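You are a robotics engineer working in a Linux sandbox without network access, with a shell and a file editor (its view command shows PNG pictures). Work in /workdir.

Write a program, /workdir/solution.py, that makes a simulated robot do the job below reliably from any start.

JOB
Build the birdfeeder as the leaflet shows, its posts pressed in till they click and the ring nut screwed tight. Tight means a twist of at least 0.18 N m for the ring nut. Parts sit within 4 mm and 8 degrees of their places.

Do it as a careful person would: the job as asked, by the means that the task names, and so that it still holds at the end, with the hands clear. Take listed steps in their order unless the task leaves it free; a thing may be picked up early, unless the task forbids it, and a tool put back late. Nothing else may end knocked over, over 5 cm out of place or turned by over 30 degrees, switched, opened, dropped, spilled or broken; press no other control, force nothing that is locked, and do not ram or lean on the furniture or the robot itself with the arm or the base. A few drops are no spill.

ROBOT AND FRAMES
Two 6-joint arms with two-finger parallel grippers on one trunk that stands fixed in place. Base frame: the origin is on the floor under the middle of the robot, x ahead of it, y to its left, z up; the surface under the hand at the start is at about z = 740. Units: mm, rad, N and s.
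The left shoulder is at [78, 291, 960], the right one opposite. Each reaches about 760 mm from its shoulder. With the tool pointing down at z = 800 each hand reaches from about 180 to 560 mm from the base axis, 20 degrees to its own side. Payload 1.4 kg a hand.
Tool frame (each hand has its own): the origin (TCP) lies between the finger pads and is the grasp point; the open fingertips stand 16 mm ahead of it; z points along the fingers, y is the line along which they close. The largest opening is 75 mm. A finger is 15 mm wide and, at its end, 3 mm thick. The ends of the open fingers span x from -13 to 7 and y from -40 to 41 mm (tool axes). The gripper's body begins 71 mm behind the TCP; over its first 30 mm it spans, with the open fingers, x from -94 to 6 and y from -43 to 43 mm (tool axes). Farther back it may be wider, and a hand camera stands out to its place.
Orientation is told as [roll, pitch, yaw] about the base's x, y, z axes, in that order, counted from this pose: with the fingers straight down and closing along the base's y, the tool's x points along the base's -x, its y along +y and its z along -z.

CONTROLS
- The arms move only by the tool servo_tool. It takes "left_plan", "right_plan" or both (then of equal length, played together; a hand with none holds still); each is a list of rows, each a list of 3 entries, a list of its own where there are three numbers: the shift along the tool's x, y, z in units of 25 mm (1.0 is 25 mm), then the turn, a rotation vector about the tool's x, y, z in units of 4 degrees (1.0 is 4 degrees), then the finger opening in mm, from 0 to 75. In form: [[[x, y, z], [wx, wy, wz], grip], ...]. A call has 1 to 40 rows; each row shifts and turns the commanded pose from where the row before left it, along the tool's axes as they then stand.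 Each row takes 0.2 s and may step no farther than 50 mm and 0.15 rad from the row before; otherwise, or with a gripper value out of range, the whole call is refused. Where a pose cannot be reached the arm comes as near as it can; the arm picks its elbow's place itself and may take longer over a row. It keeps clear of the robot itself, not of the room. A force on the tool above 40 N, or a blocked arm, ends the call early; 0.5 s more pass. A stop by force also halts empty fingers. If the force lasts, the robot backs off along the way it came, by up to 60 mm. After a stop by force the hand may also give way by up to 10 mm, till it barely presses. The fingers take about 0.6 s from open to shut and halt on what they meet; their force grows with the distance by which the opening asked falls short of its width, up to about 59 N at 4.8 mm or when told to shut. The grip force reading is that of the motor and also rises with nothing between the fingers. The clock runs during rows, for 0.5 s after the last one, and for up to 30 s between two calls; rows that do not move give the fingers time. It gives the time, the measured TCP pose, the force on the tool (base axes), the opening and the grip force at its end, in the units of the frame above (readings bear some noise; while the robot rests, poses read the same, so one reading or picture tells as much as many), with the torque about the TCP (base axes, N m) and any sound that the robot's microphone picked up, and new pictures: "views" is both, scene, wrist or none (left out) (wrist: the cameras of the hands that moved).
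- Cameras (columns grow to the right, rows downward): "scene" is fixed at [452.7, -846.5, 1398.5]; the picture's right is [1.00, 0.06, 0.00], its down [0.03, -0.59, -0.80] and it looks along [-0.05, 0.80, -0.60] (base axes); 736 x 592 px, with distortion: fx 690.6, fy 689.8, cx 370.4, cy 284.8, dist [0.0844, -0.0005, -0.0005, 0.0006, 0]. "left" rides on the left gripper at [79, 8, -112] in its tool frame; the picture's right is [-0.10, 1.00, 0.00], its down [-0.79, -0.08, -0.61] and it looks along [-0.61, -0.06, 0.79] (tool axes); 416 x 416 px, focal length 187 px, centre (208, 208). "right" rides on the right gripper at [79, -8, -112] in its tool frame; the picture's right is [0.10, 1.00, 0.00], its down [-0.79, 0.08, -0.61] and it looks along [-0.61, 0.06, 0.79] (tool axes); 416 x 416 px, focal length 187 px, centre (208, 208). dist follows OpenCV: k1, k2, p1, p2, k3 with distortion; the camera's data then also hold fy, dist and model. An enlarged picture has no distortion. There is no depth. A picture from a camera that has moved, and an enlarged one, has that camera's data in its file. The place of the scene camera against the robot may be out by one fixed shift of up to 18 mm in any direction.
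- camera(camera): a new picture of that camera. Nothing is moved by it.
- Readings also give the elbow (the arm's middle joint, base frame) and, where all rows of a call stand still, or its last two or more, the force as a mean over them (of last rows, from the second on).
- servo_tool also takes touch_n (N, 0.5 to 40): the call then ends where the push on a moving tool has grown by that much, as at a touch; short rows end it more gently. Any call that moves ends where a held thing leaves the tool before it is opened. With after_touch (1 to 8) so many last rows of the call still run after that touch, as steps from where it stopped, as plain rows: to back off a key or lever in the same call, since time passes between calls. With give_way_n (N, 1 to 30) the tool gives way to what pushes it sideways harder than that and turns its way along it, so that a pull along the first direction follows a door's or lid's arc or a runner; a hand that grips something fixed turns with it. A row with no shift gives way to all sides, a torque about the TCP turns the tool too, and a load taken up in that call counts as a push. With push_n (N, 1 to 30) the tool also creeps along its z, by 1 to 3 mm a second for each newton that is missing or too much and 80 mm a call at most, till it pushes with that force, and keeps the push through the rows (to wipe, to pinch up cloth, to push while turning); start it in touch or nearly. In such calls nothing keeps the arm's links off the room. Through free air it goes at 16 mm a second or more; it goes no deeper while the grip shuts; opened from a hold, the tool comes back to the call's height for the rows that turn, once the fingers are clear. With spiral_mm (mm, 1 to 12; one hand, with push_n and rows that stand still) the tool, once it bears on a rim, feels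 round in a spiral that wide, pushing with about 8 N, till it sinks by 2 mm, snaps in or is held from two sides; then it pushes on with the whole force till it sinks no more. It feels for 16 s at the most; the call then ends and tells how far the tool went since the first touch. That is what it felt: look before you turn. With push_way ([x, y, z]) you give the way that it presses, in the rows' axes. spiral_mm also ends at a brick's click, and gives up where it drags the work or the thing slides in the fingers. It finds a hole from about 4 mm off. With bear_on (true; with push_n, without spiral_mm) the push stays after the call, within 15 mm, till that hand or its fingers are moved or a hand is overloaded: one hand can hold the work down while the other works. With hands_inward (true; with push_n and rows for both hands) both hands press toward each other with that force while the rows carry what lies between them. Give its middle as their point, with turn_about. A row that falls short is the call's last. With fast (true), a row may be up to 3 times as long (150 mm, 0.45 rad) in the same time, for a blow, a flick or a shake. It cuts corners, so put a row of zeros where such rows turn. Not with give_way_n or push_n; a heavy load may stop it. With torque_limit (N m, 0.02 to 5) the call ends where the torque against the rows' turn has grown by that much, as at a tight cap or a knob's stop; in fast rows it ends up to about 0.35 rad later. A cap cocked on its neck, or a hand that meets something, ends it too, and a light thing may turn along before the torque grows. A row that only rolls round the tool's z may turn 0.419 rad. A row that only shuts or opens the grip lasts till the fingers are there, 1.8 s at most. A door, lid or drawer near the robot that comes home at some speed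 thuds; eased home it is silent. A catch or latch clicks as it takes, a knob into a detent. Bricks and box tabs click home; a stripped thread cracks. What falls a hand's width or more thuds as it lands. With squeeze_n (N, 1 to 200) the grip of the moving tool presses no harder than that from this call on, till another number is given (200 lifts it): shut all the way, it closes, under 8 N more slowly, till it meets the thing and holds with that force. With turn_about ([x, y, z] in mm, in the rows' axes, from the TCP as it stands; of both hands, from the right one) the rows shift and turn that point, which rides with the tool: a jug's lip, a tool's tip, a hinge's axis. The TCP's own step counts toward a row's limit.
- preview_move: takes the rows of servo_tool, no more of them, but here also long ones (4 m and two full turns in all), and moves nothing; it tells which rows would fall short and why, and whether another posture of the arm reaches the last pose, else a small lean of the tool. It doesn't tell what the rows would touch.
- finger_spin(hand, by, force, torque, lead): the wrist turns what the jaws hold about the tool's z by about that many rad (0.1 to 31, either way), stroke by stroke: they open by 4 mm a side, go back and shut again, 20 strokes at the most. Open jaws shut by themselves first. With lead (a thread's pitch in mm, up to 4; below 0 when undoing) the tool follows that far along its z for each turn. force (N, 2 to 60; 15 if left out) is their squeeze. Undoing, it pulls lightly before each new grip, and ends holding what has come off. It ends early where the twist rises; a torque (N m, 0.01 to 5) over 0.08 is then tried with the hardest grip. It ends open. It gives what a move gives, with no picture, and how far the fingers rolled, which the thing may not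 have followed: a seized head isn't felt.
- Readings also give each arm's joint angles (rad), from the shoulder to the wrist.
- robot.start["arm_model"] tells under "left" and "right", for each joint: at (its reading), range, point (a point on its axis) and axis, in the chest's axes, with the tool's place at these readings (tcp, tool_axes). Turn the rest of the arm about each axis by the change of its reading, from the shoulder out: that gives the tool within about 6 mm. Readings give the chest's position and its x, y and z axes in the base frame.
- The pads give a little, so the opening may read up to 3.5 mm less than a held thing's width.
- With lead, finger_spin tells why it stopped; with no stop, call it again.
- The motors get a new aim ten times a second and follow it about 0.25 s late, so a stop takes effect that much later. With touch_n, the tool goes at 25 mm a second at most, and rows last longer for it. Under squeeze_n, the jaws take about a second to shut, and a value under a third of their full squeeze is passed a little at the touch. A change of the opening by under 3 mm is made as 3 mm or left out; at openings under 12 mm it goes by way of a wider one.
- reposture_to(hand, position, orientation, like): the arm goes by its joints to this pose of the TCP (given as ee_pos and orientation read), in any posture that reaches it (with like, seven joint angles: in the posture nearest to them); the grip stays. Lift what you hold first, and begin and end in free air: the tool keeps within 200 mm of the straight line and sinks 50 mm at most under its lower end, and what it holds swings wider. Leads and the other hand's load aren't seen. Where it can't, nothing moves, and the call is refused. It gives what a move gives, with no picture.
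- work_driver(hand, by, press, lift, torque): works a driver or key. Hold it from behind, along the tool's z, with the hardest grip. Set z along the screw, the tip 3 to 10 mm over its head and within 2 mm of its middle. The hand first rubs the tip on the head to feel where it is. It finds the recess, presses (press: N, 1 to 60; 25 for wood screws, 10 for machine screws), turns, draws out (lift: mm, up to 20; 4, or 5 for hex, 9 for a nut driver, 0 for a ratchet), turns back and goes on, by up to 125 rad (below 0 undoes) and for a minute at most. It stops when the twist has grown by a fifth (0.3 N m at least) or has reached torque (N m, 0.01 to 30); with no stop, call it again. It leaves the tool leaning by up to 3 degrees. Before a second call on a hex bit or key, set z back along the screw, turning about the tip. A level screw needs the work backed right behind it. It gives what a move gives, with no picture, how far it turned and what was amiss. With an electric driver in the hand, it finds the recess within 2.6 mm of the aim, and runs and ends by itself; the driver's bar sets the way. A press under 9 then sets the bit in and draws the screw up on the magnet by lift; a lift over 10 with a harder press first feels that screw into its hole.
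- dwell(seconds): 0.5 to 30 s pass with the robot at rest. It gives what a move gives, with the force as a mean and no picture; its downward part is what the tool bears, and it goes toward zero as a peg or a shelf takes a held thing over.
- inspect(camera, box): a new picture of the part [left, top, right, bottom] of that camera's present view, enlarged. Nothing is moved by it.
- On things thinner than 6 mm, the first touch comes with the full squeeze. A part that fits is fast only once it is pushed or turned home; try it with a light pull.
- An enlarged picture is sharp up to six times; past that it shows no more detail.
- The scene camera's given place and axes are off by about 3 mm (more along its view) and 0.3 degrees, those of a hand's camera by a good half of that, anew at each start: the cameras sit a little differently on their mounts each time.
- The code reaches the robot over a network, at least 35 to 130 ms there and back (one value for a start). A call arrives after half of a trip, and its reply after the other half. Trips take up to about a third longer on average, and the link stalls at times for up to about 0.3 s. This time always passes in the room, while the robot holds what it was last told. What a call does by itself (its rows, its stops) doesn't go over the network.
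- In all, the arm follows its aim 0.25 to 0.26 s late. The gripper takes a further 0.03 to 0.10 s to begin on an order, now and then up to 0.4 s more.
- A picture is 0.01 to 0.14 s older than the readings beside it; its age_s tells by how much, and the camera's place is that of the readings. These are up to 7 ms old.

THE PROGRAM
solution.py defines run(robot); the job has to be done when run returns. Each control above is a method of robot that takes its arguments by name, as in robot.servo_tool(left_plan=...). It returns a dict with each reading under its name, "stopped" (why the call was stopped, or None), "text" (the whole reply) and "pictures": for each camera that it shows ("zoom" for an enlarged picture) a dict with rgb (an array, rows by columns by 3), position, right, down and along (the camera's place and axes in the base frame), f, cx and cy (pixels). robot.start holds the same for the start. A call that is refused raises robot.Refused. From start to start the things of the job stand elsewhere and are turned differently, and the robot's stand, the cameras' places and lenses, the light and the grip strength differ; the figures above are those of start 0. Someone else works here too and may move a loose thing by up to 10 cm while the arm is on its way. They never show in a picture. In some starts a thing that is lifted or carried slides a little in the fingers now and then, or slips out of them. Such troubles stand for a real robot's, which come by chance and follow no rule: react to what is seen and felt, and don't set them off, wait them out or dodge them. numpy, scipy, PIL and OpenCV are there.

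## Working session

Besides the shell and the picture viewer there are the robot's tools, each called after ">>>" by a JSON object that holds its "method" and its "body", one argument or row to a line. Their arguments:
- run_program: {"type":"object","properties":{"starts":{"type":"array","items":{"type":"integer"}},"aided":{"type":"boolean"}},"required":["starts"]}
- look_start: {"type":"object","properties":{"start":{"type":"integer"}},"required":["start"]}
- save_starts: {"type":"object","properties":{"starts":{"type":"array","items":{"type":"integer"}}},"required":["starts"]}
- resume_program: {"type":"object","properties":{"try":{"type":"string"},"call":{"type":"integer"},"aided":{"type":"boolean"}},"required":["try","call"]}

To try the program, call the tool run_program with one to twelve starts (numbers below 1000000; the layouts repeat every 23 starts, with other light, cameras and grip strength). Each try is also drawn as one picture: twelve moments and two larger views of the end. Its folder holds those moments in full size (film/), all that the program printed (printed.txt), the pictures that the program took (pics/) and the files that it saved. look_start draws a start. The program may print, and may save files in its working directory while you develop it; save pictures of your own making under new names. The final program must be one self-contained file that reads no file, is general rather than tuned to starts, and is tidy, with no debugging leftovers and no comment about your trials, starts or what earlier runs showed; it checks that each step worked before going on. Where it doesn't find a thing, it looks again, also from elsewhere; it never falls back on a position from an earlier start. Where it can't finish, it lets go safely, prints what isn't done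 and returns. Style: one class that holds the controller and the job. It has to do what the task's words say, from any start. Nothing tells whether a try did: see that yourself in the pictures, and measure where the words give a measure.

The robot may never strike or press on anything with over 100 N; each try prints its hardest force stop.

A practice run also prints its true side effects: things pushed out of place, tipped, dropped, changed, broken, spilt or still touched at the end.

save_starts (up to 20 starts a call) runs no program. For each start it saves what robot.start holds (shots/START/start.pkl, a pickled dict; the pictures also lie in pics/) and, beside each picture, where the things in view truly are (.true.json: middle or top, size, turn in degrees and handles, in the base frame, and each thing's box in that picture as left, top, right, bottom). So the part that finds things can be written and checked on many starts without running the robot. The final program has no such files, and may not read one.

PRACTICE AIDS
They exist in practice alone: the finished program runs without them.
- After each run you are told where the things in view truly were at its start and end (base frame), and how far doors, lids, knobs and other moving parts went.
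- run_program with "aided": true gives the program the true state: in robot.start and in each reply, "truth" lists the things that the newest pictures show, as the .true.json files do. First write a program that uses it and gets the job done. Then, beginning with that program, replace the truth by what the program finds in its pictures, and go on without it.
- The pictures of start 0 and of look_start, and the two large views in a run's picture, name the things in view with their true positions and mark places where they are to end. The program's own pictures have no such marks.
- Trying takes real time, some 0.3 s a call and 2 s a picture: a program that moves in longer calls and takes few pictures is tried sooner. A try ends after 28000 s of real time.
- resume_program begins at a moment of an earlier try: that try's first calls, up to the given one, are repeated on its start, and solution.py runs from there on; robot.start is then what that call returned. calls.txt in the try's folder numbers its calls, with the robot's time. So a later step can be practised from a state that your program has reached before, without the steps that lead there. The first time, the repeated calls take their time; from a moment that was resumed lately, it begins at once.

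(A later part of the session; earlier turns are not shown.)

```bash
cd /workdir && cat src/a_geom.py src/b_models.py
```

```text
"""Builds the birdfeeder with two soft arms, guided by the cameras on the hands.

Poses are 4 x 4 matrices (or stacks of them) in mm. A part's own frame has its origin in the
middle of its foot and its z pointing up, as the part stands in the finished feeder.
"""
from contextlib import suppress
from itertools import product
from types import SimpleNamespace as Record

import cv2
import numpy as np
from numpy import cos, pi, radians, sin
from numpy.linalg import inv, norm
from scipy.ndimage import binary_fill_holes
from scipy.optimize import least_squares
from scipy.sparse.csgraph import dijkstra
from scipy.spatial.distance import cdist
from scipy.spatial.transform import Rotation

TABLE = 740.0


# ---------------------------------------------------------------- poses

def shift(x=0.0, y=0.0, z=0.0):
    x, y, z = np.broadcast_arrays(x, y, z)
    out = np.tile(np.eye(4), x.shape + (1, 1))
    out[..., :3, 3] = np.stack([x, y, z], -1)
    return out


def about(axis, angle):
    out = np.tile(np.eye(4), np.shape(angle) + (1, 1))
    i, j = (axis + 1) % 3, (axis + 2) % 3
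    out[..., i, i] = out[..., j, j] = cos(angle)
    out[..., j, i], out[..., i, j] = sin(angle), -sin(angle)
    return out


def pose(position=(0, 0, 0), rotvec=(0, 0, 0)):
    out = np.eye(4)
    out[:3, :3], out[:3, 3] = cv2.Rodrigues(np.array(rotvec, float))[0], position
    return out


def turn_of(frame):
    return Rotation.from_matrix(frame[..., :3, :3]).as_rotvec()


def carry(frame, points):
    return np.asarray(points, float) @ frame[..., :3, :3].swapaxes(-1, -2) + (
        frame[..., None, :3, 3] if frame.ndim > 2 else frame[:3, 3])


def nudged(frame, step, pivot):
    """The frame shifted by step[:3] and turned about the pivot by step[3:], in the outer axes."""
    return pose(pivot + step[:3], step[3:]) @ shift(*-pivot) @ frame


def gap(start, end):
    """The step that nudges one frame, about its origin, onto the other."""
    return np.r_[end[:3, 3] - start[:3, 3], turn_of(end @ inv(start))]


def abreast(start, end, frame):
    """The pose on the straight line through start and end that is abreast of the frame."""
    step = gap(start, end)
    return nudged(start, step * ((frame - start)[:3, 3] @ step[:3]) / (step[:3] @ step[:3] + 1e-6), start[:3, 3])


def padded(points, margin):
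    """The corners of a cube round each of the points."""
    return (points[:, None] + margin * np.array(list(product((-1, 1), repeat=3)))).reshape(-1, 3)


def yaw_of(frame):
    return np.arctan2(frame[1, 0], frame[0, 0])


def unit(vectors):
    return vectors / np.maximum(norm(vectors, axis=-1, keepdims=True), 1e-9)


def pointing(yaw, tilt):
    """The tool with its fingers swung up from straight down by tilt, toward the heading yaw."""
    return about(2, yaw) @ about(1, pi - tilt)


def read_pose(reply, hand):
    turn = Rotation.from_euler('xyz', reply[hand + '_orientation'])
    return pose(reply[hand + '_ee_pos'], turn.as_rotvec()) @ about(1, pi)


def camera_pose(picture):
    axes = Rotation.from_matrix(np.array([picture[key] for key in ('right', 'down', 'along')]).T)
    return pose(picture['position'], axes.as_rotvec())


# ---------------------------------------------------------------- arms

LOW = np.array([-2.583, -1.536, 0.4, -1.536, 0.035, -2.059])
HIGH = np.array([3.019, 2.059, 3.054, 1.536, 3.107, 2.059])
WRIST = np.array([-44, 0, -166.3])
UPPER_ARM, FOREARM, FOREARM_ANGLE = 264, np.hypot(245, 60), np.arctan2(60, 245)
LEVERS = np.array([650, 650, 480, 280, 210, 150])
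SOFTNESS = np.array([3.5, 2.7, 2.7, 50, 45, 45]) * 1e-6


def arm_model(side, values=np.zeros(14)):
    """An arm's errors: how far its root is shifted and leans, its joints' offsets, and their sag."""
    root = shift(60, 300 * side, 960) @ pose(values[:3], (*radians(values[3:5]), 0))
    return Record(side=side, root=root, offsets=radians(values[5:11]), sag=radians(values[11:14]))


def bending(model, joints):
    """How far the joints truly stand from their readings."""
    upper, fore, hand = np.moveaxis(np.cumsum(joints[..., 1:4], -1), -1, 0)
    at_wrist = 1.7 * sin(hand) - 0.4 * cos(hand)
    at_elbow = at_wrist + 4.4 * sin(fore) - 1.1 * cos(fore)
    out = np.zeros_like(joints) + model.offsets
    out[..., 1:4] += model.sag * np.stack([at_elbow + 7.9 * sin(upper), at_elbow, at_wrist], -1)
    return out


def links(model, joints):
    """Frames of the upper arm, forearm, wrist and tool for these joint readings."""
    side, q = model.side, np.moveaxis(joints + bending(model, joints), -1, 0)
    upper = model.root @ about(2, -side * q[0]) @ shift(20) @ about(1, q[1])
    fore = upper @ shift(z=UPPER_ARM) @ about(1, q[2] - pi / 2)
    wrist = fore @ shift(245, 0, 60) @ about(1, q[3] - pi / 2)
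    tool = (wrist @ shift(z=-74) @ about(0, side * (q[4] - pi / 2)) @ about(2, side * q[5])
            @ about(1, pi) @ shift(*-WRIST))
    return upper, fore, wrist, tool


def joints_for(model, tool):
    """Joint readings for tool poses; the elbow comes out straight where they are too far off."""
    side, tool = model.side, inv(model.root) @ tool
    x, y, z = np.moveaxis((tool @ shift(*WRIST))[..., :3, 3], -1, 0)
    heading = np.arctan2(y, x)
    m = about(2, -heading) @ tool @ about(1, pi)
    pitch = np.arctan2(m[..., 0, 2], m[..., 2, 2])
    out, up = np.hypot(x, y) - 20 + 74 * sin(pitch), z + 74 * cos(pitch)
    bend = np.arccos(np.clip((out ** 2 + up ** 2 - UPPER_ARM ** 2 - FOREARM ** 2)
                             / (2 * UPPER_ARM * FOREARM), -1, 1))
    shoulder = np.arctan2(out, up) - np.arctan2(FOREARM * sin(bend), UPPER_ARM + FOREARM * cos(bend))
    elbow = bend + FOREARM_ANGLE
    true = np.stack([-side * heading, shoulder, elbow, pitch + pi - shoulder - elbow,
                     pi / 2 - side * np.arcsin(np.clip(m[..., 1, 2], -1, 1)),
                     side * np.arctan2(m[..., 1, 0], m[..., 1, 1])], -1)
    return true - bending(model, true - bending(model, true))


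def winding(model, joints, point, force):
    """How far past these readings the soft joints must be aimed to exert the force at a point."""
    local = carry(inv(links(model, joints)[3]), [point])
    levers = (carry(links(model, joints + 1e-4 * np.eye(6))[3], local)[:, 0] - point) / 1e-4
    return SOFTNESS * (levers @ force)


def leeway(joints):
    return np.minimum(joints - LOW, HIGH - joints).min(-1)


def balls_along(start, end, radius, pitch):
    """Rows of x, y, z and radius."""
    count = int(np.ceil(norm(np.subtract(end, start)) / pitch)) + 1
    return np.c_[np.linspace(start, end, count), np.full(count, radius)]


FINGER = np.vstack([
    balls_along((back + r, r, z), (7 - r, r, z), r, max(5, 1.5 * r))
    for z, back, r in ((14.5, -7, 1.5), (10, -11, 2), (4, -16, 2.7), (-3, -22, 3.4), (-11, -29, 4.3),
                       (-20, -37, 6), (-31, -48, 8.5), (-44, -66, 11), (-55, -94, 12))])
PALM = np.vstack([balls_along((-85, y, -74), (-5, y, -74), 14, 16) for y in (-34, -17, 0, 17, 34)]
                 + [balls_along((-44, 0, -105), (-44, 0, -165), 33, 20),
                    balls_along((-80, 0, -100), (-80, 0, -100), 20, 20),
                    balls_along((-10, 0, -122), (70, 0, -122), 11, 10)])
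ARM = (balls_along((0, 0, 170), (0, 0, 264), 55, 50),
       np.vstack([balls_along((0, 0, 0), (60, 0, 60), 58, 45), balls_along((100, 0, 60), (245, 0, 60), 46, 36)]),
       np.vstack([balls_along((45, 0, -74), (75, 0, -74), 48, 30), balls_along((0, 0, 0), (30, 0, -35), 44, 30)]))


def hand_balls(side, opening):
    finger = FINGER + (0, opening / 2, 0, 0)
    return np.vstack([finger, finger * (1, -1, 1, 1), PALM, [(86, 8 * side, -121, 21)]])


def placed_balls(frames, balls):
    radii = np.broadcast_to(balls[:, 3:], frames.shape[:-2] + (len(balls), 1))
    return np.concatenate([carry(frames, balls[:, :3]), radii], -1)


def arm_balls(model, joints, tool_balls):
    return np.concatenate([placed_balls(frames, balls) for frames, balls
                           in zip(links(model, joints), ARM + (tool_balls,))], -2)


# ---------------------------------------------------------------- shapes

SIGNS = (-1, 1)
CORNERS = list(product(SIGNS, SIGNS))


def line(start, end, count, radius=0.0, core=0.0):
    """Samples of a sharp edge or, given a radius, of a bar that is rounded about a square core."""
    start, end = np.array(start, float), np.array(end, float)
    return [('edges', (*point, *unit(end - start), radius, core))
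            for point in np.linspace(start, end, count + 2)[1:-1]]


def circle(x, y, z, r, count):
    return [('edges', (x + r * cos(a), y + r * sin(a), z, -sin(a), cos(a), 0, 0, 0))
            for a in np.arange(count) * 2 * pi / count]


def square(x, y, z, half, count):
    return sum((line((x - half, y + k * half, z), (x + half, y + k * half, z), count)
                + line((x + k * half, y - half, z), (x + k * half, y + half, z), count)
                for k in SIGNS), [])


def risers(x, y, foot, top, half_x, half_y, count):
    return sum((line((x + i * half_x, y + j * half_y, foot), (x + i * half_x, y + j * half_y, top), count)
                for i, j in CORNERS), [])


def block(x, y, foot, top, half_x, half_y):
    return [('blocks', (x, y, (foot + top) / 2, half_x, half_y, (top - foot) / 2))]


def lathe(x, y, foot, top, foot_r, top_r, count=0):
    """A solid of revolution, with so many samples on each side of its outline."""
    slope = (top_r - foot_r) / (top - foot)
    return [('lathes', (x, y, foot, top, foot_r, slope))] + [
        ('flanks', (x, y, z, foot_r + slope * (z - foot), slope, k))
        for z in np.linspace(foot, top, count + 2)[1:-1] for k in SIGNS]


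def shape_of(*pieces):
    """Collects edges for fitting pictures and solids for hiding and for collisions."""
    rows = sum(pieces, [])
    shape = Record(**{name: np.array([row for kind, row in rows if kind == name], float).reshape(-1, width)
                      for name, width in (('edges', 8), ('flanks', 6), ('blocks', 6), ('lathes', 6))})
    bounds = [(b[:3], b[3:]) for b in shape.blocks]
    for x, y, foot, top, r, slope in shape.lathes:
        r = max(r, r + slope * (top - foot))
        bounds.append((np.array([x, y, (foot + top) / 2]), np.array([r, r, (top - foot) / 2])))
    shape.low = np.min([middle - half for middle, half in bounds], 0)
    shape.high = np.max([middle + half for middle, half in bounds], 0)
    shape.middle = (shape.low + shape.high) / 2
    return shape


def joined(shape, *others):
    """One shape made of this one and of others, given as (shape, pose), that stand square on it."""
    pieces = []
    for part, where in ((shape, np.eye(4)),) + others:
        turn = where[:3, :3]
        pieces += [('edges', (*carry(where, e[:3]), *turn @ e[3:6], *e[6:])) for e in part.edges]
        pieces += [('flanks', (*carry(where, f[:3]), *f[3:])) for f in part.flanks]
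        pieces += [('blocks', (*carry(where, b[:3]), *np.abs(turn) @ b[3:])) for b in part.blocks]
        pieces += [('lathes', (*carry(where, c[:3]), c[3] + where[2, 3], *c[4:])) for c in part.lathes]
    return shape_of(pieces)


def hulls(shape):
    """Corner points of each of the shape's solids."""
    angles = np.arange(12) * pi / 6
    return [b[:3] + b[3:] * list(product(SIGNS, repeat=3)) for b in shape.blocks] + [
        np.vstack([np.c_[x + radius * cos(angles), y + radius * sin(angles), np.full(12, z)]
                   for z, radius in ((foot, r), (top, r + slope * (top - foot)))])
        for x, y, foot, top, r, slope in shape.lathes]


def balls_of(shape):
    """Balls that cover the shape, for when it is carried."""
    pitch = np.clip(np.prod(np.sort(shape.high - shape.low)[1:]) ** 0.5 / 7, 9, 24)
    counts = np.ceil((shape.high - shape.low) / pitch).astype(int)
    cell = (shape.high - shape.low) / counts
    points = shape.low + cell * (np.indices(counts).reshape(3, -1).T + 0.5)
    points = points[distance(shape, points) < 0.45 * pitch]
    return np.c_[points, np.full(len(points), 0.6 * cell.max())]


def distance(shape, points):
    """Signed distance from points in the shape's frame to its solids."""
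    p = points[:, None]
    beyond = np.abs(p - shape.blocks[:, :3]) - shape.blocks[:, 3:]
    x, y, foot, top, r, slope = shape.lathes.T
    out, up, height = np.hypot(p[..., 0] - x, p[..., 1] - y) - r, p[..., 2] - foot, top - foot
    nearest = np.clip((out * slope + up) / (1 + slope ** 2), 0, height)
    wall = np.hypot(out - slope * nearest, up - nearest)
    return np.c_[norm(np.maximum(beyond, 0), axis=-1) + np.minimum(beyond.max(-1), 0),
                 np.where(out > slope * np.clip(up, 0, height), wall, np.max([-up, up - height, -wall], 0))].min(1)


FLOOR, RIM, SOCKET_TOP, RING_TOP, ROD_TOP, RACK_TOP = 8.5, 24.0, 21.9, 16.1, 222.0, 18.0
POST_SHOULDER, POST_TOP, PANE_TOP, EYE = 125.7, 136.0, 108.0, 28.0


def base_shape():
    pieces = [square(0, 0, RIM, 115, 36), square(0, 0, RIM, 99, 30), square(0, 0, 0.8, 115, 12),
              risers(0, 0, 0, RIM, 115, 115, 4), block(0, 0, 0, FLOOR, 115, 115),
              lathe(0, 0, FLOOR, 180, 2.95, 2.95, 28), lathe(0, 0, 180, ROD_TOP - 0.8, 2.95, 2.95, 24),
              circle(0, 0, ROD_TOP, 2.2, 16)]
    for k in SIGNS:
        pieces += [block(107 * k, 0, 0, RIM, 8, 115), block(0, 107 * k, 0, RIM, 115, 8),
                   circle(79 * k, -79, RING_TOP, 21.4, 24), circle(79 * k, -79, RING_TOP, 18.4, 24),
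                   circle(79 * k, -79, FLOOR, 21.4, 12), lathe(79 * k, -79, FLOOR, RING_TOP, 21.4, 21.4)]
    for i, j in CORNERS:
        x, y = 45 * i, 45 * j
        pieces += [square(x, y, SOCKET_TOP, 13.4, 7), square(x, y, SOCKET_TOP, 9.4, 5),
                   square(x, y, FLOOR, 13.4, 4), risers(x, y, FLOOR, SOCKET_TOP, 13.4, 13.4, 3),
                   block(x, y, 0, SOCKET_TOP, 13.4, 13.4),
                   circle(35 * i, 107 * j, RIM, 3.3, 8), circle(107 * j, 35 * i, RIM, 3.3, 8)]
    return shape_of(*pieces)


def post_shape(half=8.85, groove=2.05):
    pieces = [risers(0, 0, 1, POST_SHOULDER, half, half, 16), square(0, 0, 0, half, 10),
              risers(0, 0, 15, POST_SHOULDER, groove, half, 7),
              risers(0, 0, 15, POST_SHOULDER, half, groove, 7), block(0, 0, 0, POST_SHOULDER, half, half),
              square(0, 0, 15, half, 4), lathe(0, 0, POST_SHOULDER, POST_TOP, 5, 5, 3), circle(0, 0, POST_TOP, 4.5, 16)]
    for i, j in CORNERS:
        corner = (i * half, j * half, POST_SHOULDER)
        pieces += [line((i * groove, j * half, POST_SHOULDER), corner, 3),
                   line((i * half, j * groove, POST_SHOULDER), corner, 3)]
    return shape_of(*pieces)


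def pane_shape(half=39.2, thick=1.4):
    return shape_of(block(0, 0, 0, PANE_TOP, half, thick), risers(0, 0, 0, PANE_TOP, half, thick, 22),
                    *(line((-half, k * thick, z), (half, k * thick, z), 18)
                      for k in SIGNS for z in (0, PANE_TOP)))


def perch_shape(half=52, thick=6, edge=4, bar=36.1, leg=3):
    core, end = thick - edge, half - thick
    pieces = [block(0, 0, bar - thick, bar + thick, end, core), block(0, 0, bar - core, bar + core, end, thick),
              block(0, 0, bar - 4.3, bar + 4.3, half - 2, 4.3), line((-end, 0, bar), (end, 0, bar), 30, edge, core)]
    for k in SIGNS:
        pieces += [lathe(35 * k, 0, 0, bar - thick, leg, leg, 9), circle(35 * k, 0, 0, leg, 10),
                   line((k * end, -core, bar), (k * end, core, bar), 3, edge, core),
                   line((k * end, 0, bar - core), (k * end, 0, bar + core), 3, edge, core)]
    return shape_of(*pieces)


def frame_shape(outer=59, inner=30.1, top=12):
    middle, half = (outer + inner) / 2, (outer - inner) / 2
    return shape_of(risers(0, 0, 0, top, outer, outer, 3),
                    *(square(0, 0, z, outer, 24) + square(0, 0, z, inner, 12) for z in (0.3, top)),
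                    *(block(k * middle, 0, 0, top, half, outer) + block(0, k * middle, 0, top, outer, half)
                      for k in SIGNS),
                    *(circle(45 * i, 45 * j, top, 5.5, 14) for i, j in CORNERS))


def roof_shape(half=85, brim=6, eaves=11, knob=14.9, neck=46.2, top=66.3):
    steps = [(z, half + (knob - half) * (z - eaves) / (neck - eaves)) for z in (eaves, 22, 34)]
    return shape_of(square(0, 0, brim, half, 30), square(0, 0, eaves, half, 30),
                    *(block(0, 0, brim, z, a, a) for z, a in steps), lathe(0, 0, eaves, neck, half, knob),
                    block(0, 0, 0, brim, 29, 29), lathe(0, 0, neck, top, knob, knob, 8),
                    circle(0, 0, top, knob, 30), circle(0, 0, top, 3.5, 16), circle(0, 0, neck, knob, 12))


def cup_shape(foot=16.9, heel=1.2, rim=20, top=25.95, ridge=18.5, crest=27.05):
    return shape_of(circle(0, 0, top, rim, 40), circle(0, 0, crest, ridge, 16), circle(0, 0, heel, foot, 30),
                    lathe(0, 0, heel, top, foot, rim, 10), lathe(0, 0, top, crest, rim, ridge),
                    lathe(0, 0, 0, heel, foot - 1.5, foot))


def barrel_pieces(radius=8.87, length=12.9):
    return [lathe(0, 0, 0, length, radius, radius, 8), lathe(0, 0, length, length + 4, radius, 6, 2),
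            circle(0, 0, 0, radius, 28), circle(0, 0, length, radius, 12), circle(0, 0, 0, 3.9, 10)]


def nut_shape(eye=EYE, ring=11.7, wire=3.3):
    pieces = barrel_pieces()
    for a in np.arange(32) * pi / 16:
        x, z = ring * cos(a), eye + ring * sin(a)
        pieces += [[('edges', (x, 0, z, -sin(a), 0, cos(a), wire, 0))]]
    for a in np.arange(12) * pi / 6:
        z = eye + ring * sin(a)
        pieces += [block(ring * cos(a), 0, z - 2, z + 2, 2, wire - 0.5)]
    return shape_of(*pieces)


def rack_shape(near=-233, far=26, half=135, top=RACK_TOP):
    corners = [(near, -half), (far, -half), (far, half), (near, half)]
    return shape_of(block((near + far) / 2, 0, 0, top, (far - near) / 2, half),
                    *(circle(x, y, top, 3.3, 6) for x in (-211, -161) for y in (-105, -35, 35, 105)),
                    *(line((*corners[k - 1], z), (*corners[k], z), 30) for k in range(4) for z in (0.5, top)))


def fingers_shape(opening):
    pieces = [block(-44, 0, -86, -62, 50, 46)]
    for k in SIGNS:
        tip, heel, root, crest, knee, top = ((x, k * (opening / 2 + y), z) for x, y, z in (
            (5.7, 0.2, 14.6), (-7.3, 0.2, 14.6), (-44.4, 2, -28.1),
            (5.7, 2.9, 13.6), (5.6, 7.6, -12.1), (5.6, 23.7, -50.1)))
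        pieces += [line(tip, heel, 6), line(heel, root, 20), line(crest, knee, 14), line(knee, top, 20),
                   line(tip, (*crest[:2], tip[2]), 3)]
    return shape_of(*pieces)


SHAPES = {
    'base': base_shape(), 'rack': rack_shape(), 'post': post_shape(), 'pane': pane_shape(),
    'perch': perch_shape(), 'frame': frame_shape(), 'roof': roof_shape(), 'nut': nut_shape(), 'cup': cup_shape(),
    'cone': shape_of(circle(0, 0, 0, 30, 40), circle(0, 0, 2.85, 30, 40), circle(0, 0, 42, 9, 24),
                     circle(0, 0, 42, 3.66, 16), lathe(0, 0, 0, 2.85, 30, 30),
                     lathe(0, 0, 2.85, 26, 30, 9, 10), lathe(0, 0, 26, 42, 9, 9, 8)),
    'washer': shape_of(circle(0, 0, 5, 13, 40), circle(0, 0, 0, 13, 40), circle(0, 0, 5, 3.54, 20),
                       lathe(0, 0, 0, 5, 13, 13, 2)),
}
BARREL = shape_of(*barrel_pieces())
CHEST = shape_of(block(0, 0, 770, 872, 168, 470), block(-60, 0, 870, 1900, 110, 90), block(0, 0, 1400, 1900, 200, 200),
                 *(lathe(60, 300 * k, 850, 1000, 75, 75) for k in SIGNS))
LEAFLET = shape_of(block(800, 0, TABLE, 880, 190, 350), block(830, 0, TABLE, 1020, 150, 350))
UNSEEN = {'base': shape_of(block(560, 0, TABLE, TABLE + ROD_TOP, 280, 280)),
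          'rack': shape_of(block(550, 0, TABLE, TABLE + POST_TOP, 300, 700))}
RACK_PLACES = {'post': [shift(0, y, 4) for y in (105, 35, -35, -105)],
               'pane': [shift(x, y, 4) @ about(2, pi / 2) for x in (-109, -57) for y in (62, -62)]}
FULL_RACK = joined(SHAPES['rack'], *((SHAPES[kind], place) for kind in RACK_PLACES for place in RACK_PLACES[kind]))

COUNTS = dict(base=1, rack=1, roof=1, frame=1, cone=1, cup=2, perch=4, washer=1, nut=1, post=4, pane=4)
PAINTED = ('cone', 'cup', 'perch', 'roof')


def yaws(span, pitch):
    return about(2, radians(np.arange(0, span, pitch)))


def attitudes(kind):
    """The ways in which a loose thing may rest on the table, each with the turns that differ."""
    if kind == 'nut':
        rests = [shift(z=z) @ about(0, lean) @ about(2, roll) @ shift(z=-18) for z, lean, roll
                 in ((8.7, pi / 2, -0.5), (7.7, 1.76, 0), (8.7, pi / 2, 0.5), (12.4, 1.36, pi / 2))]
        return [yaws(360, 15) @ rest for rest in rests] + [yaws(180, 30)]
    if kind == 'perch':
        return [yaws(180, 10)] + [yaws(180, 10) @ shift(z=6) @ about(0, roll) @ shift(z=-36) for roll in (-1.49, 1.49, pi)]
    if kind == 'post':
        return [yaws(90, 15), yaws(360, 10) @ shift(z=8.85) @ about(0, pi / 2) @ shift(z=-68)]
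    if kind == 'pane':
        return [yaws(180, 10) @ shift(z=1.4) @ about(0, pi / 2) @ shift(z=-54)]
    if kind == 'rack':
        return [about(2, radians(np.arange(-30, 31, 6)))]
    return [yaws(90, 9) if kind in ('base', 'roof', 'frame') else yaws(1, 1)]


def rested(kind, where):
    """The pose raised or lowered till the thing rests on the table; the nut also tips till it lies lowest."""
    axis, pivot = unit(np.cross(where[:3, 2], (0, 0, 1))), carry(where, (0, 0, 16))
    poses = np.array([nudged(where, np.r_[0, 0, 0, axis * radians(angle)], pivot)
                      for angle in (range(-25, 26) if kind == 'nut' else [0])])
    lowest = carry(poses, np.vstack(hulls(SHAPES[kind])))[..., 2].min(1)
    return shift(z=TABLE - lowest.max()) @ poses[lowest.argmax()]


def underside(kind, where):
    """The height of the thing's lowest point."""
    return carry(where, np.vstack(hulls(SHAPES[kind])))[:, 2].min()


def raised(kind, where):
    """Whether the thing lies on something else than the table."""
    return underside(kind, where) > TABLE + 7


def fallen(thing):
    return thing.kind in ('perch', 'post') and thing.pose[2, 2] < 0.7


def within_reach(point):
    return 150 < point[0] < 800 and abs(point[1]) < 650
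```

```bash
cd /workdir && cat src/e_class.py
```

```text
# ---------------------------------------------------------------- the job

class GivenUp(Exception):
    pass


class Builder:
    """Moves the arms, keeps track of the parts and builds the feeder. A step that fails raises RuntimeError."""

    def __init__(self, robot):
        self.robot, self.reading = robot, robot.start
        self.random = np.random.default_rng(0)
        self.things, self.glimpses, self.flaws, self.arms = [], [], [], []
        self.task = self.datum = None
        self.clicks = self.failures = 0
        for name, side in (('left', 1), ('right', -1)):
            arm = Record(name=name, side=side, plain=arm_model(side), model=arm_model(side), opening=75.0,
                         load=None, parked=False, free_height=TABLE, table=None, sightings=[])
            arm.aim = arm.read = read_pose(robot.start, name)
            arm.mount = arm.first_mount = arm.told_mount = inv(arm.read) @ camera_pose(robot.start['pictures'][name])
            self.arms.append(arm)

    # ------------------------------------------------------------ where things are

    def note(self, reply):
        self.reading = reply
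        self.clicks += 'snap' in reply.get('heard', '')
        for arm in self.arms:
            arm.read = read_pose(reply, arm.name)

    def joints(self, arm):
        return joints_for(arm.plain, arm.read)

    def tool(self, arm):
        return links(arm.model, self.joints(arm))[3]

    def width(self, arm):
        return self.reading[arm.name + '_width']

    def carried(self, arm, *without):
        """Balls that cover the hand and its load, in the tool's frame."""
        balls = hand_balls(arm.side, max(self.width(arm), arm.opening))
        if arm.load is None or any(arm.load is thing for thing in without):
            return balls
        return np.vstack([balls, placed_balls(inv(arm.load.grip), balls_of(SHAPES[arm.load.kind]))])

    def balls(self, arm, *without):
        return arm_balls(arm.model, self.joints(arm), self.carried(arm, *without))

    def other(self, arm):
        return self.arms[arm is self.arms[0]]

    def free_arm(self, point):
        """The arm on the point's side, unless it has a load."""
        arm = self.arms[int(point[1] < 0)]
        return self.other(arm) if arm.load else arm

    def all_of(self, kind):
        return [thing for thing in self.things if thing.kind == kind and not thing.lost]

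    @property
    def base(self):
        return self.things[0]

    def on_feeder(self, thing):
        return np.abs(carry(inv(self.base.pose) @ thing.pose, SHAPES[thing.kind].middle)[:2]).max() < 115

    def places(self, kind):
        """For each seat for this kind of part that is still empty, the poses in which a part fits it."""
        taken = [thing.pose[:2, 3] for thing in self.all_of(kind) if thing.holder is self.base]
        return [seat @ KINDS[kind].turns for seat in seats(kind)
                if all(norm((self.base.pose @ seat)[:2, 3] - spot) > 10 for spot in taken)]

    def too_far(self):
        """By how much the feeder should come nearer for its empty seats to be within reach."""
        excess = max([(self.base.pose @ turns)[0, 0, 3] - FARTHEST for turns in self.places('perch')], default=0)
        return excess + 20 if excess > 0 else 0

    def missing(self):
        return [kind for kind, count in COUNTS.items() if len(self.all_of(kind)) < count]

    def add(self, kind, where, holder=None):
        """Notes a thing that was found, which may be one that had been lost."""
        lost = [thing for thing in self.things if thing.kind == kind and thing.lost]
        if lost:
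            lost[0].holder = None
            return self.move(lost[0], where)
        thing = Record(kind=kind, pose=where, holder=holder, grip=None, lost=False, takes=0)
        self.things.insert(0 if kind == 'base' else len(self.things), thing)
        for part, places in RACK_PLACES.items() if kind == 'rack' else ():
            for place in places:
                self.add(part, where @ place, thing)

    def move(self, thing, where):
        """Notes that a thing, with all that it holds, stands at where."""
        for part in self.things:
            if part.holder is thing:
                part.pose = where @ inv(thing.pose) @ part.pose
        thing.pose, thing.lost = where, False

    def standing(self, *without):
        """The things that stand about, as (shape, pose)."""
        return [(SHAPES[thing.kind], thing.pose) for thing in self.things
                if thing.grip is None and not thing.lost and not (thing.holder or thing).lost
                and not any(thing is other for other in without)]

    def screens(self, *without):
        """What may hide things from a camera."""
        return self.standing(*without) + [(CHEST, np.eye(4))]

    def whole(self, thing, kinds=KINDS):
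        """A thing's shape together with the parts of these kinds that it holds, and all of these things."""
        parts = [part for part in self.things if part.holder is thing and part.kind in kinds]
        shapes = [(SHAPES[part.kind], inv(thing.pose) @ part.pose) for part in parts]
        return joined(SHAPES[thing.kind], *shapes), [thing] + parts

    def firm(self):
        """The shape of what stands firmly in the feeder and guides the next part, and the things that it covers."""
        kinds = [part.kind for part in self.things if part.holder is self.base]
        if 'roof' in kinds:
            return CAPPED_CROWN if 'washer' in kinds else CROWN, self.whole(self.base, set(kinds) - {'nut'})[1]
        return self.whole(self.base, ('post', 'frame'))

    def expected(self, kind):
        """The shape that a missing thing of this kind should show."""
        lost = [thing for thing in self.things if thing.kind == kind and thing.lost]
        return self.whole(lost[0])[0] if lost else FULL_RACK if kind == 'rack' else SHAPES[kind]

    def obstacles(self, arm=None, *without):
        """What the arms must keep clear of; for one arm, the other arm too."""
        shapes = [shape for kind, shape in UNSEEN.items() if not self.all_of(kind)]
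        lost = [(SHAPES[thing.kind], thing.pose) for thing in self.things if thing.lost or (thing.holder or thing).lost]
        if arm:
            balls = self.balls(self.other(arm), *without)
            shapes.append(shape_of(*(lathe(x, y, z - r, z + r, r, r) for x, y, z, r in balls)))
        return self.screens(*without) + lost + [(shape, np.eye(4)) for shape in shapes]

    # ------------------------------------------------------------ moving

    def play(self, arm, aims, pace=48.0, **options):
        """Sends the hand through commanded poses, by at most pace mm a row. Returns whether it was stopped short."""
        poses, arm.parked = [arm.aim], False
        for aim in aims:
            start, step = poses[-1], gap(poses[-1], aim)
            count = int(max(norm(step[:3]) / pace, norm(step[3:]) / 0.14)) + 1
            poses += [nudged(start, step * k / count, start[:3, 3]) for k in range(1, count + 1)]
        for first in range(0, len(poses) - 1, 40):
            part = np.array(poses[first:first + 41])
            rows = [[list(step[:3, 3] / 25), list(turn_of(step) / radians(4)), float(arm.opening)]
                    for step in inv(part[:-1]) @ part[1:]]
            self.note(self.robot.servo_tool(**{arm.name + '_plan': rows}, **options))
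            arm.aim = part[-1]
            if self.reading['stopped'] or 'out of reach' in self.reading['text']:
                arm.aim = abreast(part[0], part[-1], arm.read) if "row's line" in self.reading['text'] else arm.read
                return True
        return False

    def glide(self, arm, aim, pace=20.0, **options):
        """Moves the commanded pose straight to aim."""
        return self.play(arm, [aim], pace, **options)

    def aim_for(self, arm, tool):
        return links(arm.plain, joints_for(arm.model, tool))[3]

    def reach(self, arm, tool, pace=20.0, **options):
        """Moves the hand straight to a true pose."""
        return self.glide(arm, self.aim_for(arm, tool), pace, **options)

    def creep(self, arm, step, rows=3):
        """Moves the commanded joints slowly by a step."""
        start = joints_for(arm.plain, arm.aim)
        return self.play(arm, links(arm.plain, np.linspace(start, start + step, rows + 1)[1:])[3])

    def lack(self, arm, tool):
        return joints_for(arm.model, tool) - self.joints(arm)

    def step(self, arm, tool, rise=0.0, gain=1.0):
        """Moves briskly to a true pose, making up for the arm's lag. The joints stick least if the
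        hand is on its way down already, or else rises first."""
        if norm((arm.aim - arm.read)[:3, 3]) > 20:
            raise RuntimeError('the %s hand is held back' % arm.name)
        aim = links(arm.plain, joints_for(arm.plain, arm.aim) + gain * self.lack(arm, tool))[3]
        change = gap(arm.aim, shift(z=rise) @ aim)
        if norm(change[:3]) > 35 or norm(change[3:]) > 0.1:
            self.glide(arm, shift(z=max(rise, 8)) @ aim, 12)
        if self.play(arm, [shift(z=height) @ aim for height in ((rise, rise, rise / 2, 0) if rise else (0,))]):
            raise RuntimeError('the %s hand met something' % arm.name)

    def travel(self, arm, tool):
        """Takes the hand and its load to a true pose, round whatever is in the way. As the robot takes
        only shifts, the note of its commanded pose is then drawn a little toward the reading."""
        corners = route(arm.model, self.joints(arm), joints_for(arm.model, tool), self.carried(arm),
                        self.obstacles(arm), self.random)
        if corners is None:
            raise RuntimeError('there is no free way for the %s hand' % arm.name)
        aims = links(arm.plain, np.vstack([np.linspace(a, b, 200) for a, b in zip(corners, corners[1:])]))[3]
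        steps = inv(aims[:-1]) @ aims[1:]
        effort = np.maximum(norm(steps[:, :3, 3], axis=1) / 36, norm(turn_of(steps), axis=1) / 0.125)
        effort = np.r_[0, np.cumsum(effort)]
        to_corner = np.abs(effort[:, None] - np.r_[effort[::200], effort[-1]]).min(1)
        rows = np.r_[0, np.cumsum(np.diff(effort) / np.minimum(0.25 + 0.75 * to_corner[1:], 1))]
        picks = np.searchsorted(rows, np.linspace(0, rows[-1], int(rows[-1]) + 2)[1:]).clip(0, len(aims) - 1)
        slack, arm.free_height = gap(arm.aim, aims[0]), TABLE
        if norm(slack[:3]) > 8 or norm(slack[3:]) > 0.02:
            self.glide(arm, aims[0])
        if self.play(arm, aims[np.r_[picks, -1]]):
            raise RuntimeError('the %s arm was stopped on its way' % arm.name)
        arm.free_height = tool[2, 3]
        if not arm.load:
            arm.aim = nudged(arm.aim, gap(arm.aim, arm.read) / 4, arm.aim[:3, 3])

    def set_fingers(self, arm, opening, squeeze=200):
        arm.opening = opening
        self.play(arm, [arm.aim], squeeze_n=squeeze)

    def park(self, arm):
        if not arm.parked:
            self.travel(arm, parking(arm.side))
            arm.parked = True

    # ------------------------------------------------------------ looking

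    def look(self, arm, points=None):
        """A picture from the hand's camera, enlarged round the points if any are given."""
        if points is None:
            picture = self.robot.camera(camera=arm.name)['pictures'][arm.name]
        else:
            spots = pixels(self.lens(arm), points).clip(0, PICTURE)
            half = np.clip(np.ptp(spots, axis=0).max() / 2 + 4, PICTURE / 12, PICTURE / 2)
            middle = ((spots.min(0) + spots.max(0)) / 2).clip(half, PICTURE - half)
            box = np.r_[middle - half, middle + half].clip(0, PICTURE)
            picture = self.robot.inspect(camera=arm.name, box=[float(side) for side in box])['pictures']['zoom']
        arm.read = camera_pose(picture) @ inv(arm.told_mount)
        own, other = placed_balls(self.tool(arm), hand_balls(arm.side, self.width(arm))), self.other(arm)
        return view_of(picture, self.tool(arm) @ arm.mount, np.vstack([own, self.balls(other, other.load)]))

    def lens(self, arm):
        whole = self.robot.start['pictures'][arm.name]
        return Record(camera=self.tool(arm) @ arm.mount, f=whole['f'], centre=(whole['cx'], whole['cy']))

    def look_at(self, arm, kind, poses, margin):
        """An enlarged picture of a thing that has one of these poses, give or take the margin."""
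        corners = np.vstack(hulls(FULL_RACK if kind == 'rack' else SHAPES[kind]))
        if kind == 'base':
            corners = corners[corners[:, 2] <= RIM]
        corners = carry(np.array(poses), corners).reshape(-1, 3)
        return self.look(arm, np.vstack([corners + (margin * i, margin * j, 0) for i, j in CORNERS]))

    def gazes(self, arm, point, distances, tilts=range(-10, 40, 15), asides=(0,), alone=False):
        """Free poses from which the hand's camera has the point above the fingertips, the nearest first.
        If alone, the other arm is left out of account."""
        azimuth = np.arctan2(point[1] - 300 * arm.side, point[0] - 60)
        heading, tilt, far, aside = np.array(list(product(radians(range(-80, 81, 20)), radians(tilts),
                                                          distances, asides))).T
        seen = arm.mount[:3, 3] + far[:, None] * unit(np.outer(aside, (0, 1, 0)) + (-0.24, 0, 0.97))
        tools = shift(*point) @ pointing(azimuth + heading, tilt) @ shift(*-seen.T)
        eyes = (tools @ arm.mount)[:, :3, 3]
        good = merit(arm.model, tools, 75, self.obstacles(None if alone else arm) + [(LEAFLET, np.eye(4))], 25) > 20
        good &= tools[:, 2, 3] > TABLE + 100
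        for shape, where in self.screens(*self.all_of('base')):
            if shape.high[2] > 100:
                unhidden = good & ~hidden(shape, carry(inv(where), point), carry(inv(where), eyes), 6)
                good = unhidden if unhidden.any() else good
        tools = tools[good]
        return tools[np.argsort(norm((joints_for(arm.model, tools) - self.joints(arm)) * LEVERS, axis=1))]

    def face(self, arm, point, distances, variety=1):
        """Brings the empty hand to look at a point, from one of so many poses. Returns whether it can."""
        tools = self.gazes(arm, point, distances)[:variety]
        if len(tools):
            arm.opening = 75.0
            self.travel(arm, self.random.choice(tools))
        return len(tools) > 0

    def patches(self, view, table, kind):
        """Guesses at things of this kind in the view, apart from the things that are known.
        A painted part also shows on the wood of the base or the rack."""
        masks, free = colours(view, table)
        known = np.zeros(free.shape, np.uint8)
        for shape, where in self.standing():
            for corners in hulls(shape):
                if kind not in PAINTED or np.ptp(corners[:, :2], axis=0).max() < 200:
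                    spots = pixels(view, carry(where, corners)).clip(-2000, 2000)
                    cv2.fillConvexPoly(known, cv2.convexHull(np.int32(spots)), 1)
        known = cv2.dilate(known, np.ones((int(view.f / 45) | 1,) * 2, np.uint8)) > 0
        solids = hulls(self.expected(kind))[{'rack': slice(1, None), 'perch': slice(3)}.get(kind, slice(None))]
        return guesses(view, masks[kind] & ~known, free & ~known, solids, attitudes(kind)) if solids else []

    def identify(self, arm, kind, guesses):
        """Looks closely at the guesses for a patch. Returns the fit if such a thing truly is there."""
        view = self.look_at(arm, kind, [guess.pose for guess in guesses], 12)
        patches = self.patches(view, arm.table, kind)
        if not patches:
            return None
        starts, eye = [option.pose for option in patches[0]], view.camera[:3, 3]
        shape, views = self.expected(kind), [shadowless(view) if kind == 'nut' else view]
        dropped = kind in PAINTED and any(thing.lost and thing.takes for thing in self.things)
        depth, tilt = {'nut': (3, 10), 'base': (10, 3), 'rack': (10, 3)}.get(kind, (4, 3 if dropped else 1.5))
        if kind == 'base':
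            starts = starts[0] @ yaws(360, 90)
        elif dropped:
            starts += [shift(*(eye - carry(start, shape.middle)) * RACK_TOP / (eye[2] - TABLE)) @ start
                       for start in starts if kind != 'perch' or start[2, 2] < 0.7]

        def proof(result):
            sunk = dropped and clearance(placed_balls(result.pose, balls_of(shape) * (1, 1, 1, 0)), self.standing()) < -5
            return 0 if sunk else result.count * result.quality ** 2

        spread = (12, 12, depth, tilt, tilt, 8)
        found = max((fit(views, shape, start, spread, self.screens(), 14, reaches=FAR) for start in starts), key=proof)
        if (dropped or kind in UNSEEN) and found.quality < 0.8 and patches[0][0].score > 0.5:
            found = max((locate(views, shape, start, spread, self.screens(), shape.middle, 12 if dropped else 45)
                         for start in starts), key=proof)
        found.score = patches[0][0].score
        middle = carry(found.pose, SHAPES[kind].middle)
        score, quality = {'nut': (0.45, 0.62), 'base': (0.3, 0.68), 'rack': (0.3, 0.72)}.get(kind, (0.3, 0.62))
        likely = found.score > score and found.quality > quality - 0.06 * dropped and proof(found)
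        apart = clearance(np.r_[middle, 0][None, None], self.standing())[0] > 1
        if not (likely and apart and within_reach(middle) and found.count > len(shape.edges) / 4):
            return None
        again = any(kind == other and norm(middle - spot) < 12 and norm(eye - place) > 60
                    for other, spot, place in self.glimpses)
        self.glimpses.append((kind, middle, eye))
        return found if again or kind in UNSEEN or found.score * found.quality > 0.5 - 0.06 * dropped else None

    def scan(self, arm, kinds):
        """Adds the things of these kinds that the hand's camera can make out from where it is."""
        view = self.look(arm)
        arm.table = table_tint(view)
        for kind in kinds:
            for options in self.patches(view, arm.table, kind)[:COUNTS[kind] + 1]:
                middle = carry(options[0].pose, SHAPES[kind].middle)
                near = norm((middle - view.camera[:3, 3])[:2]) < 1.7 * (view.camera[2, 3] - TABLE)
                if kind in self.missing() and options[0].score > 0.25 and within_reach(middle) and near:
                    found = self.identify(arm, kind, options)
                    if found:
                        self.add(kind, found.pose)
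        return view

    def rummage(self, thing, body):
        """Looks for a lost post or pane by its edges, on the base or the rack, where its colour doesn't show."""
        shape, corners = SHAPES[thing.kind], carry(body.pose, padded(hulls(SHAPES[body.kind])[0], 10))
        arm, (whole, parts) = self.free_arm(corners.mean(0)), self.whole(body)

        def fits(view, starts, reaches):
            results = [fit([view], shape, start, (15, 15, 9, 12, 12, 8), self.screens(), 14, reaches=reaches)
                       for start in starts]
            return sorted(results, key=worth, reverse=True)

        self.park(self.other(arm))
        if not self.face(arm, corners.mean(0), (320, 380), 20):
            return
        view = self.look(arm, padded(corners, 15))
        found = locate([view], whole, body.pose, (10, 10, 4, 1.3, 1.3, 3), self.screens(*parts), whole.middle, 10)
        self.move(body, found.pose if found.quality > 0.6 else body.pose)
        view = unexplained(view, self.standing())
        starts, flips = list(thing.pose @ about(0, radians(range(-45, 46, 15)))), np.eye(4)[None]
        if thing.kind == 'post':
            starts += posts_along_edges(view, corners)
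            flips = np.vstack([yaws(90, 22.5), shift(z=POST_SHOULDER) @ about(0, pi) @ yaws(90, 22.5)])
        for rough in fits(view, starts, NEAR)[:4]:
            view = unexplained(self.look_at(arm, thing.kind, [rough.pose], 15), self.standing())
            found = fits(view, rough.pose @ flips, FAR)[0]
            if found.quality > 0.72 and found.count > 70:
                return self.add(thing.kind, found.pose)

    def search(self, kinds, near=(400, 0)):
        """Looks over the table, beginning near a place, till no thing of these kinds is missing."""
        spots = [np.array([x, y, TABLE]) for x in (240, 400, 560, 700) for y in range(-525, 526, 150)]
        for variety in (1, 30):
            for body, thing in product(2 * (self.all_of('base') + self.all_of('rack')), self.things):
                if thing.lost and thing.kind in RACK_PLACES and thing.kind in kinds:
                    self.rummage(thing, body)
            unseen = list(spots)
            while unseen and set(kinds) & set(self.missing()):
                unseen.sort(key=lambda spot: norm(spot[:2] - near))
                spot = unseen.pop(0)
                arm = self.free_arm(spot)
                self.park(self.other(arm))
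                if self.face(arm, spot, (270, 320, 380, 450), variety):
                    view = self.scan(arm, [kind for kind in self.missing() if kind in kinds])
                    unseen = [spot for spot in unseen if norm(spot - view.camera[:3, 3]) > 400 or not in_sight(
                        view, spot + [(70 * i, 70 * j, 40) for i, j in CORNERS], self.standing()).all()]
        return not set(kinds) & set(self.missing())

    # ------------------------------------------------------------ calibrating

    def calibrate_mount(self, arm):
        """Finds the camera's true place on the hand from its view of the fingers."""
        tool = self.tool(arm)
        view = self.look(arm, carry(tool, [(7, -48, 16), (7, 48, 16), (7, 0, -30)]))
        view.camera, view.balls = arm.mount, view.balls[:0]
        found = fit([view], fingers_shape(self.width(arm)), np.eye(4), (3, 3, 3, 0.15, 0.15, 0.15),
                    search=14, anchor=np.zeros(3), reaches=FAR)
        if found.quality > 0.75:
            arm.mount = arm.first_mount = inv(found.pose) @ arm.mount
        return found.quality > 0.75

    def calibrate(self, arm, landmark, count):
        """Finds how the arm truly stands against its readings, from views of a thing on the table."""
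        self.park(self.other(arm))
        shape = SHAPES[landmark.kind]
        sightings, tried = [], [self.joints(arm)]
        while len(sightings) < count and len(tried) < 3 * count:
            middle = carry(landmark.pose, (*shape.middle[:2], 20))
            tools = self.gazes(arm, middle, (250, 300, 360), range(-10, 60, 15))
            if not len(tools):
                break
            joints = joints_for(arm.model, tools)
            novelty = norm((joints[:, None] - tried) * (1, 1, 1, 1, 1, 0.5), axis=2).min(1)
            choice = (novelty - np.linspace(0, 0.3, len(tools))).argmax() if len(tried) > 1 else 0
            self.travel(arm, tools[choice])
            tried.append(joints[choice])
            view = self.look_at(arm, landmark.kind, [landmark.pose], 15 if sightings or arm.sightings else 40)
            found = locate([view], shape, landmark.pose, (20, 20, 20, 4, 4, 4), self.standing(landmark), shape.middle,
                           15 if sightings else 50, 0.7)
            if found.quality < 0.5:
                self.refind(landmark, arm)
            if found.quality < 0.7 or found.count < len(shape.edges) / 3:
                continue
            spread = 0.5 if landmark is self.base else 1.2
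            sightings.append((self.joints(arm), inv(view.camera) @ found.pose, len(arm.sightings), spread))
            model, mount, misses = calibration(arm.side, arm.first_mount, arm.sightings + sightings, self.datum)
            if misses[len(arm.sightings):].max() > 4.5 * spread:
                sightings = []
                self.move(landmark, level(found.pose))
            else:
                arm.model, arm.mount = model, mount
                self.move(landmark, level(self.tool(arm) @ mount @ sightings[-1][1]))
        arm.sightings += sightings
        return len(sightings) == count

    def refind(self, thing, arm):
        """Looks for a thing that isn't where it was."""
        thing.lost = True
        self.scan(arm, [thing.kind])
        if not self.search([thing.kind], thing.pose[:2, 3]):
            raise RuntimeError('the %s cannot be found' % thing.kind)

    def strayed(self, thing):
        """Looks all over the table for a thing that can't be made out in its place. Returns whether it lies there."""
        thing.lost = True
        try:
            self.search([thing.kind], thing.pose[:2, 3])
            return not thing.lost
        finally:
            thing.lost = False

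    def find_base(self, arm):
        """Finds the feeder anew from afar, in case it has been moved."""
        shape, parts = self.whole(self.base)
        for variety in (1, 10, 30, 30):
            if self.face(arm, carry(self.base.pose, (0, 0, 60)), (330, 400, 470), variety):
                view = self.look(arm, carry(self.base.pose, padded(np.array([(0, 0, 60)]), 170)))
                found = locate([view], shape, level(self.base.pose), (40, 40, 4, 1.3, 1.3, 12), self.screens(*parts),
                               shape.middle, 110, 0.72)
                if found.quality > 0.68 and found.count > 80:
                    return self.move(self.base, found.pose)
            self.park(self.other(arm))
        self.strayed(self.base)

    def survey(self):
        """Finds the parts, and calibrates both arms against the base."""
        self.datum = None
        for arm in self.arms:
            arm.model, arm.mount, arm.sightings = arm.plain, arm.first_mount, []
            self.park(arm)
            for heading in (0.8, -0.3, 1.2):
                if self.calibrate_mount(arm):
                    break
                self.travel(arm, shift(250, 440 * arm.side, 1030) @ pointing(heading * arm.side, 0.1))
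        if not self.search(['base', 'rack']):
            raise RuntimeError('the base and the rack cannot be found')
        left, right = self.arms
        for arm in (right, left):
            if not self.calibrate(arm, self.base, 7):
                raise RuntimeError('the base cannot be seen well')
            if arm is right:
                self.datum = self.base.pose
        self.park(left)
        self.find_base(right)
        if norm(gap(self.datum, self.base.pose)[:2]) > 6:
            raise RuntimeError('the base was moved while the arms were being calibrated')
        self.calibrate(right, self.all_of('rack')[0], 3)
        self.search(['frame', 'roof'], (450, 400))
        for thing in (self.all_of('frame') + self.all_of('roof'))[:1]:
            self.calibrate(self.free_arm(thing.pose[:3, 3]), thing, 3)
        self.search(COUNTS, (300, 500))
```

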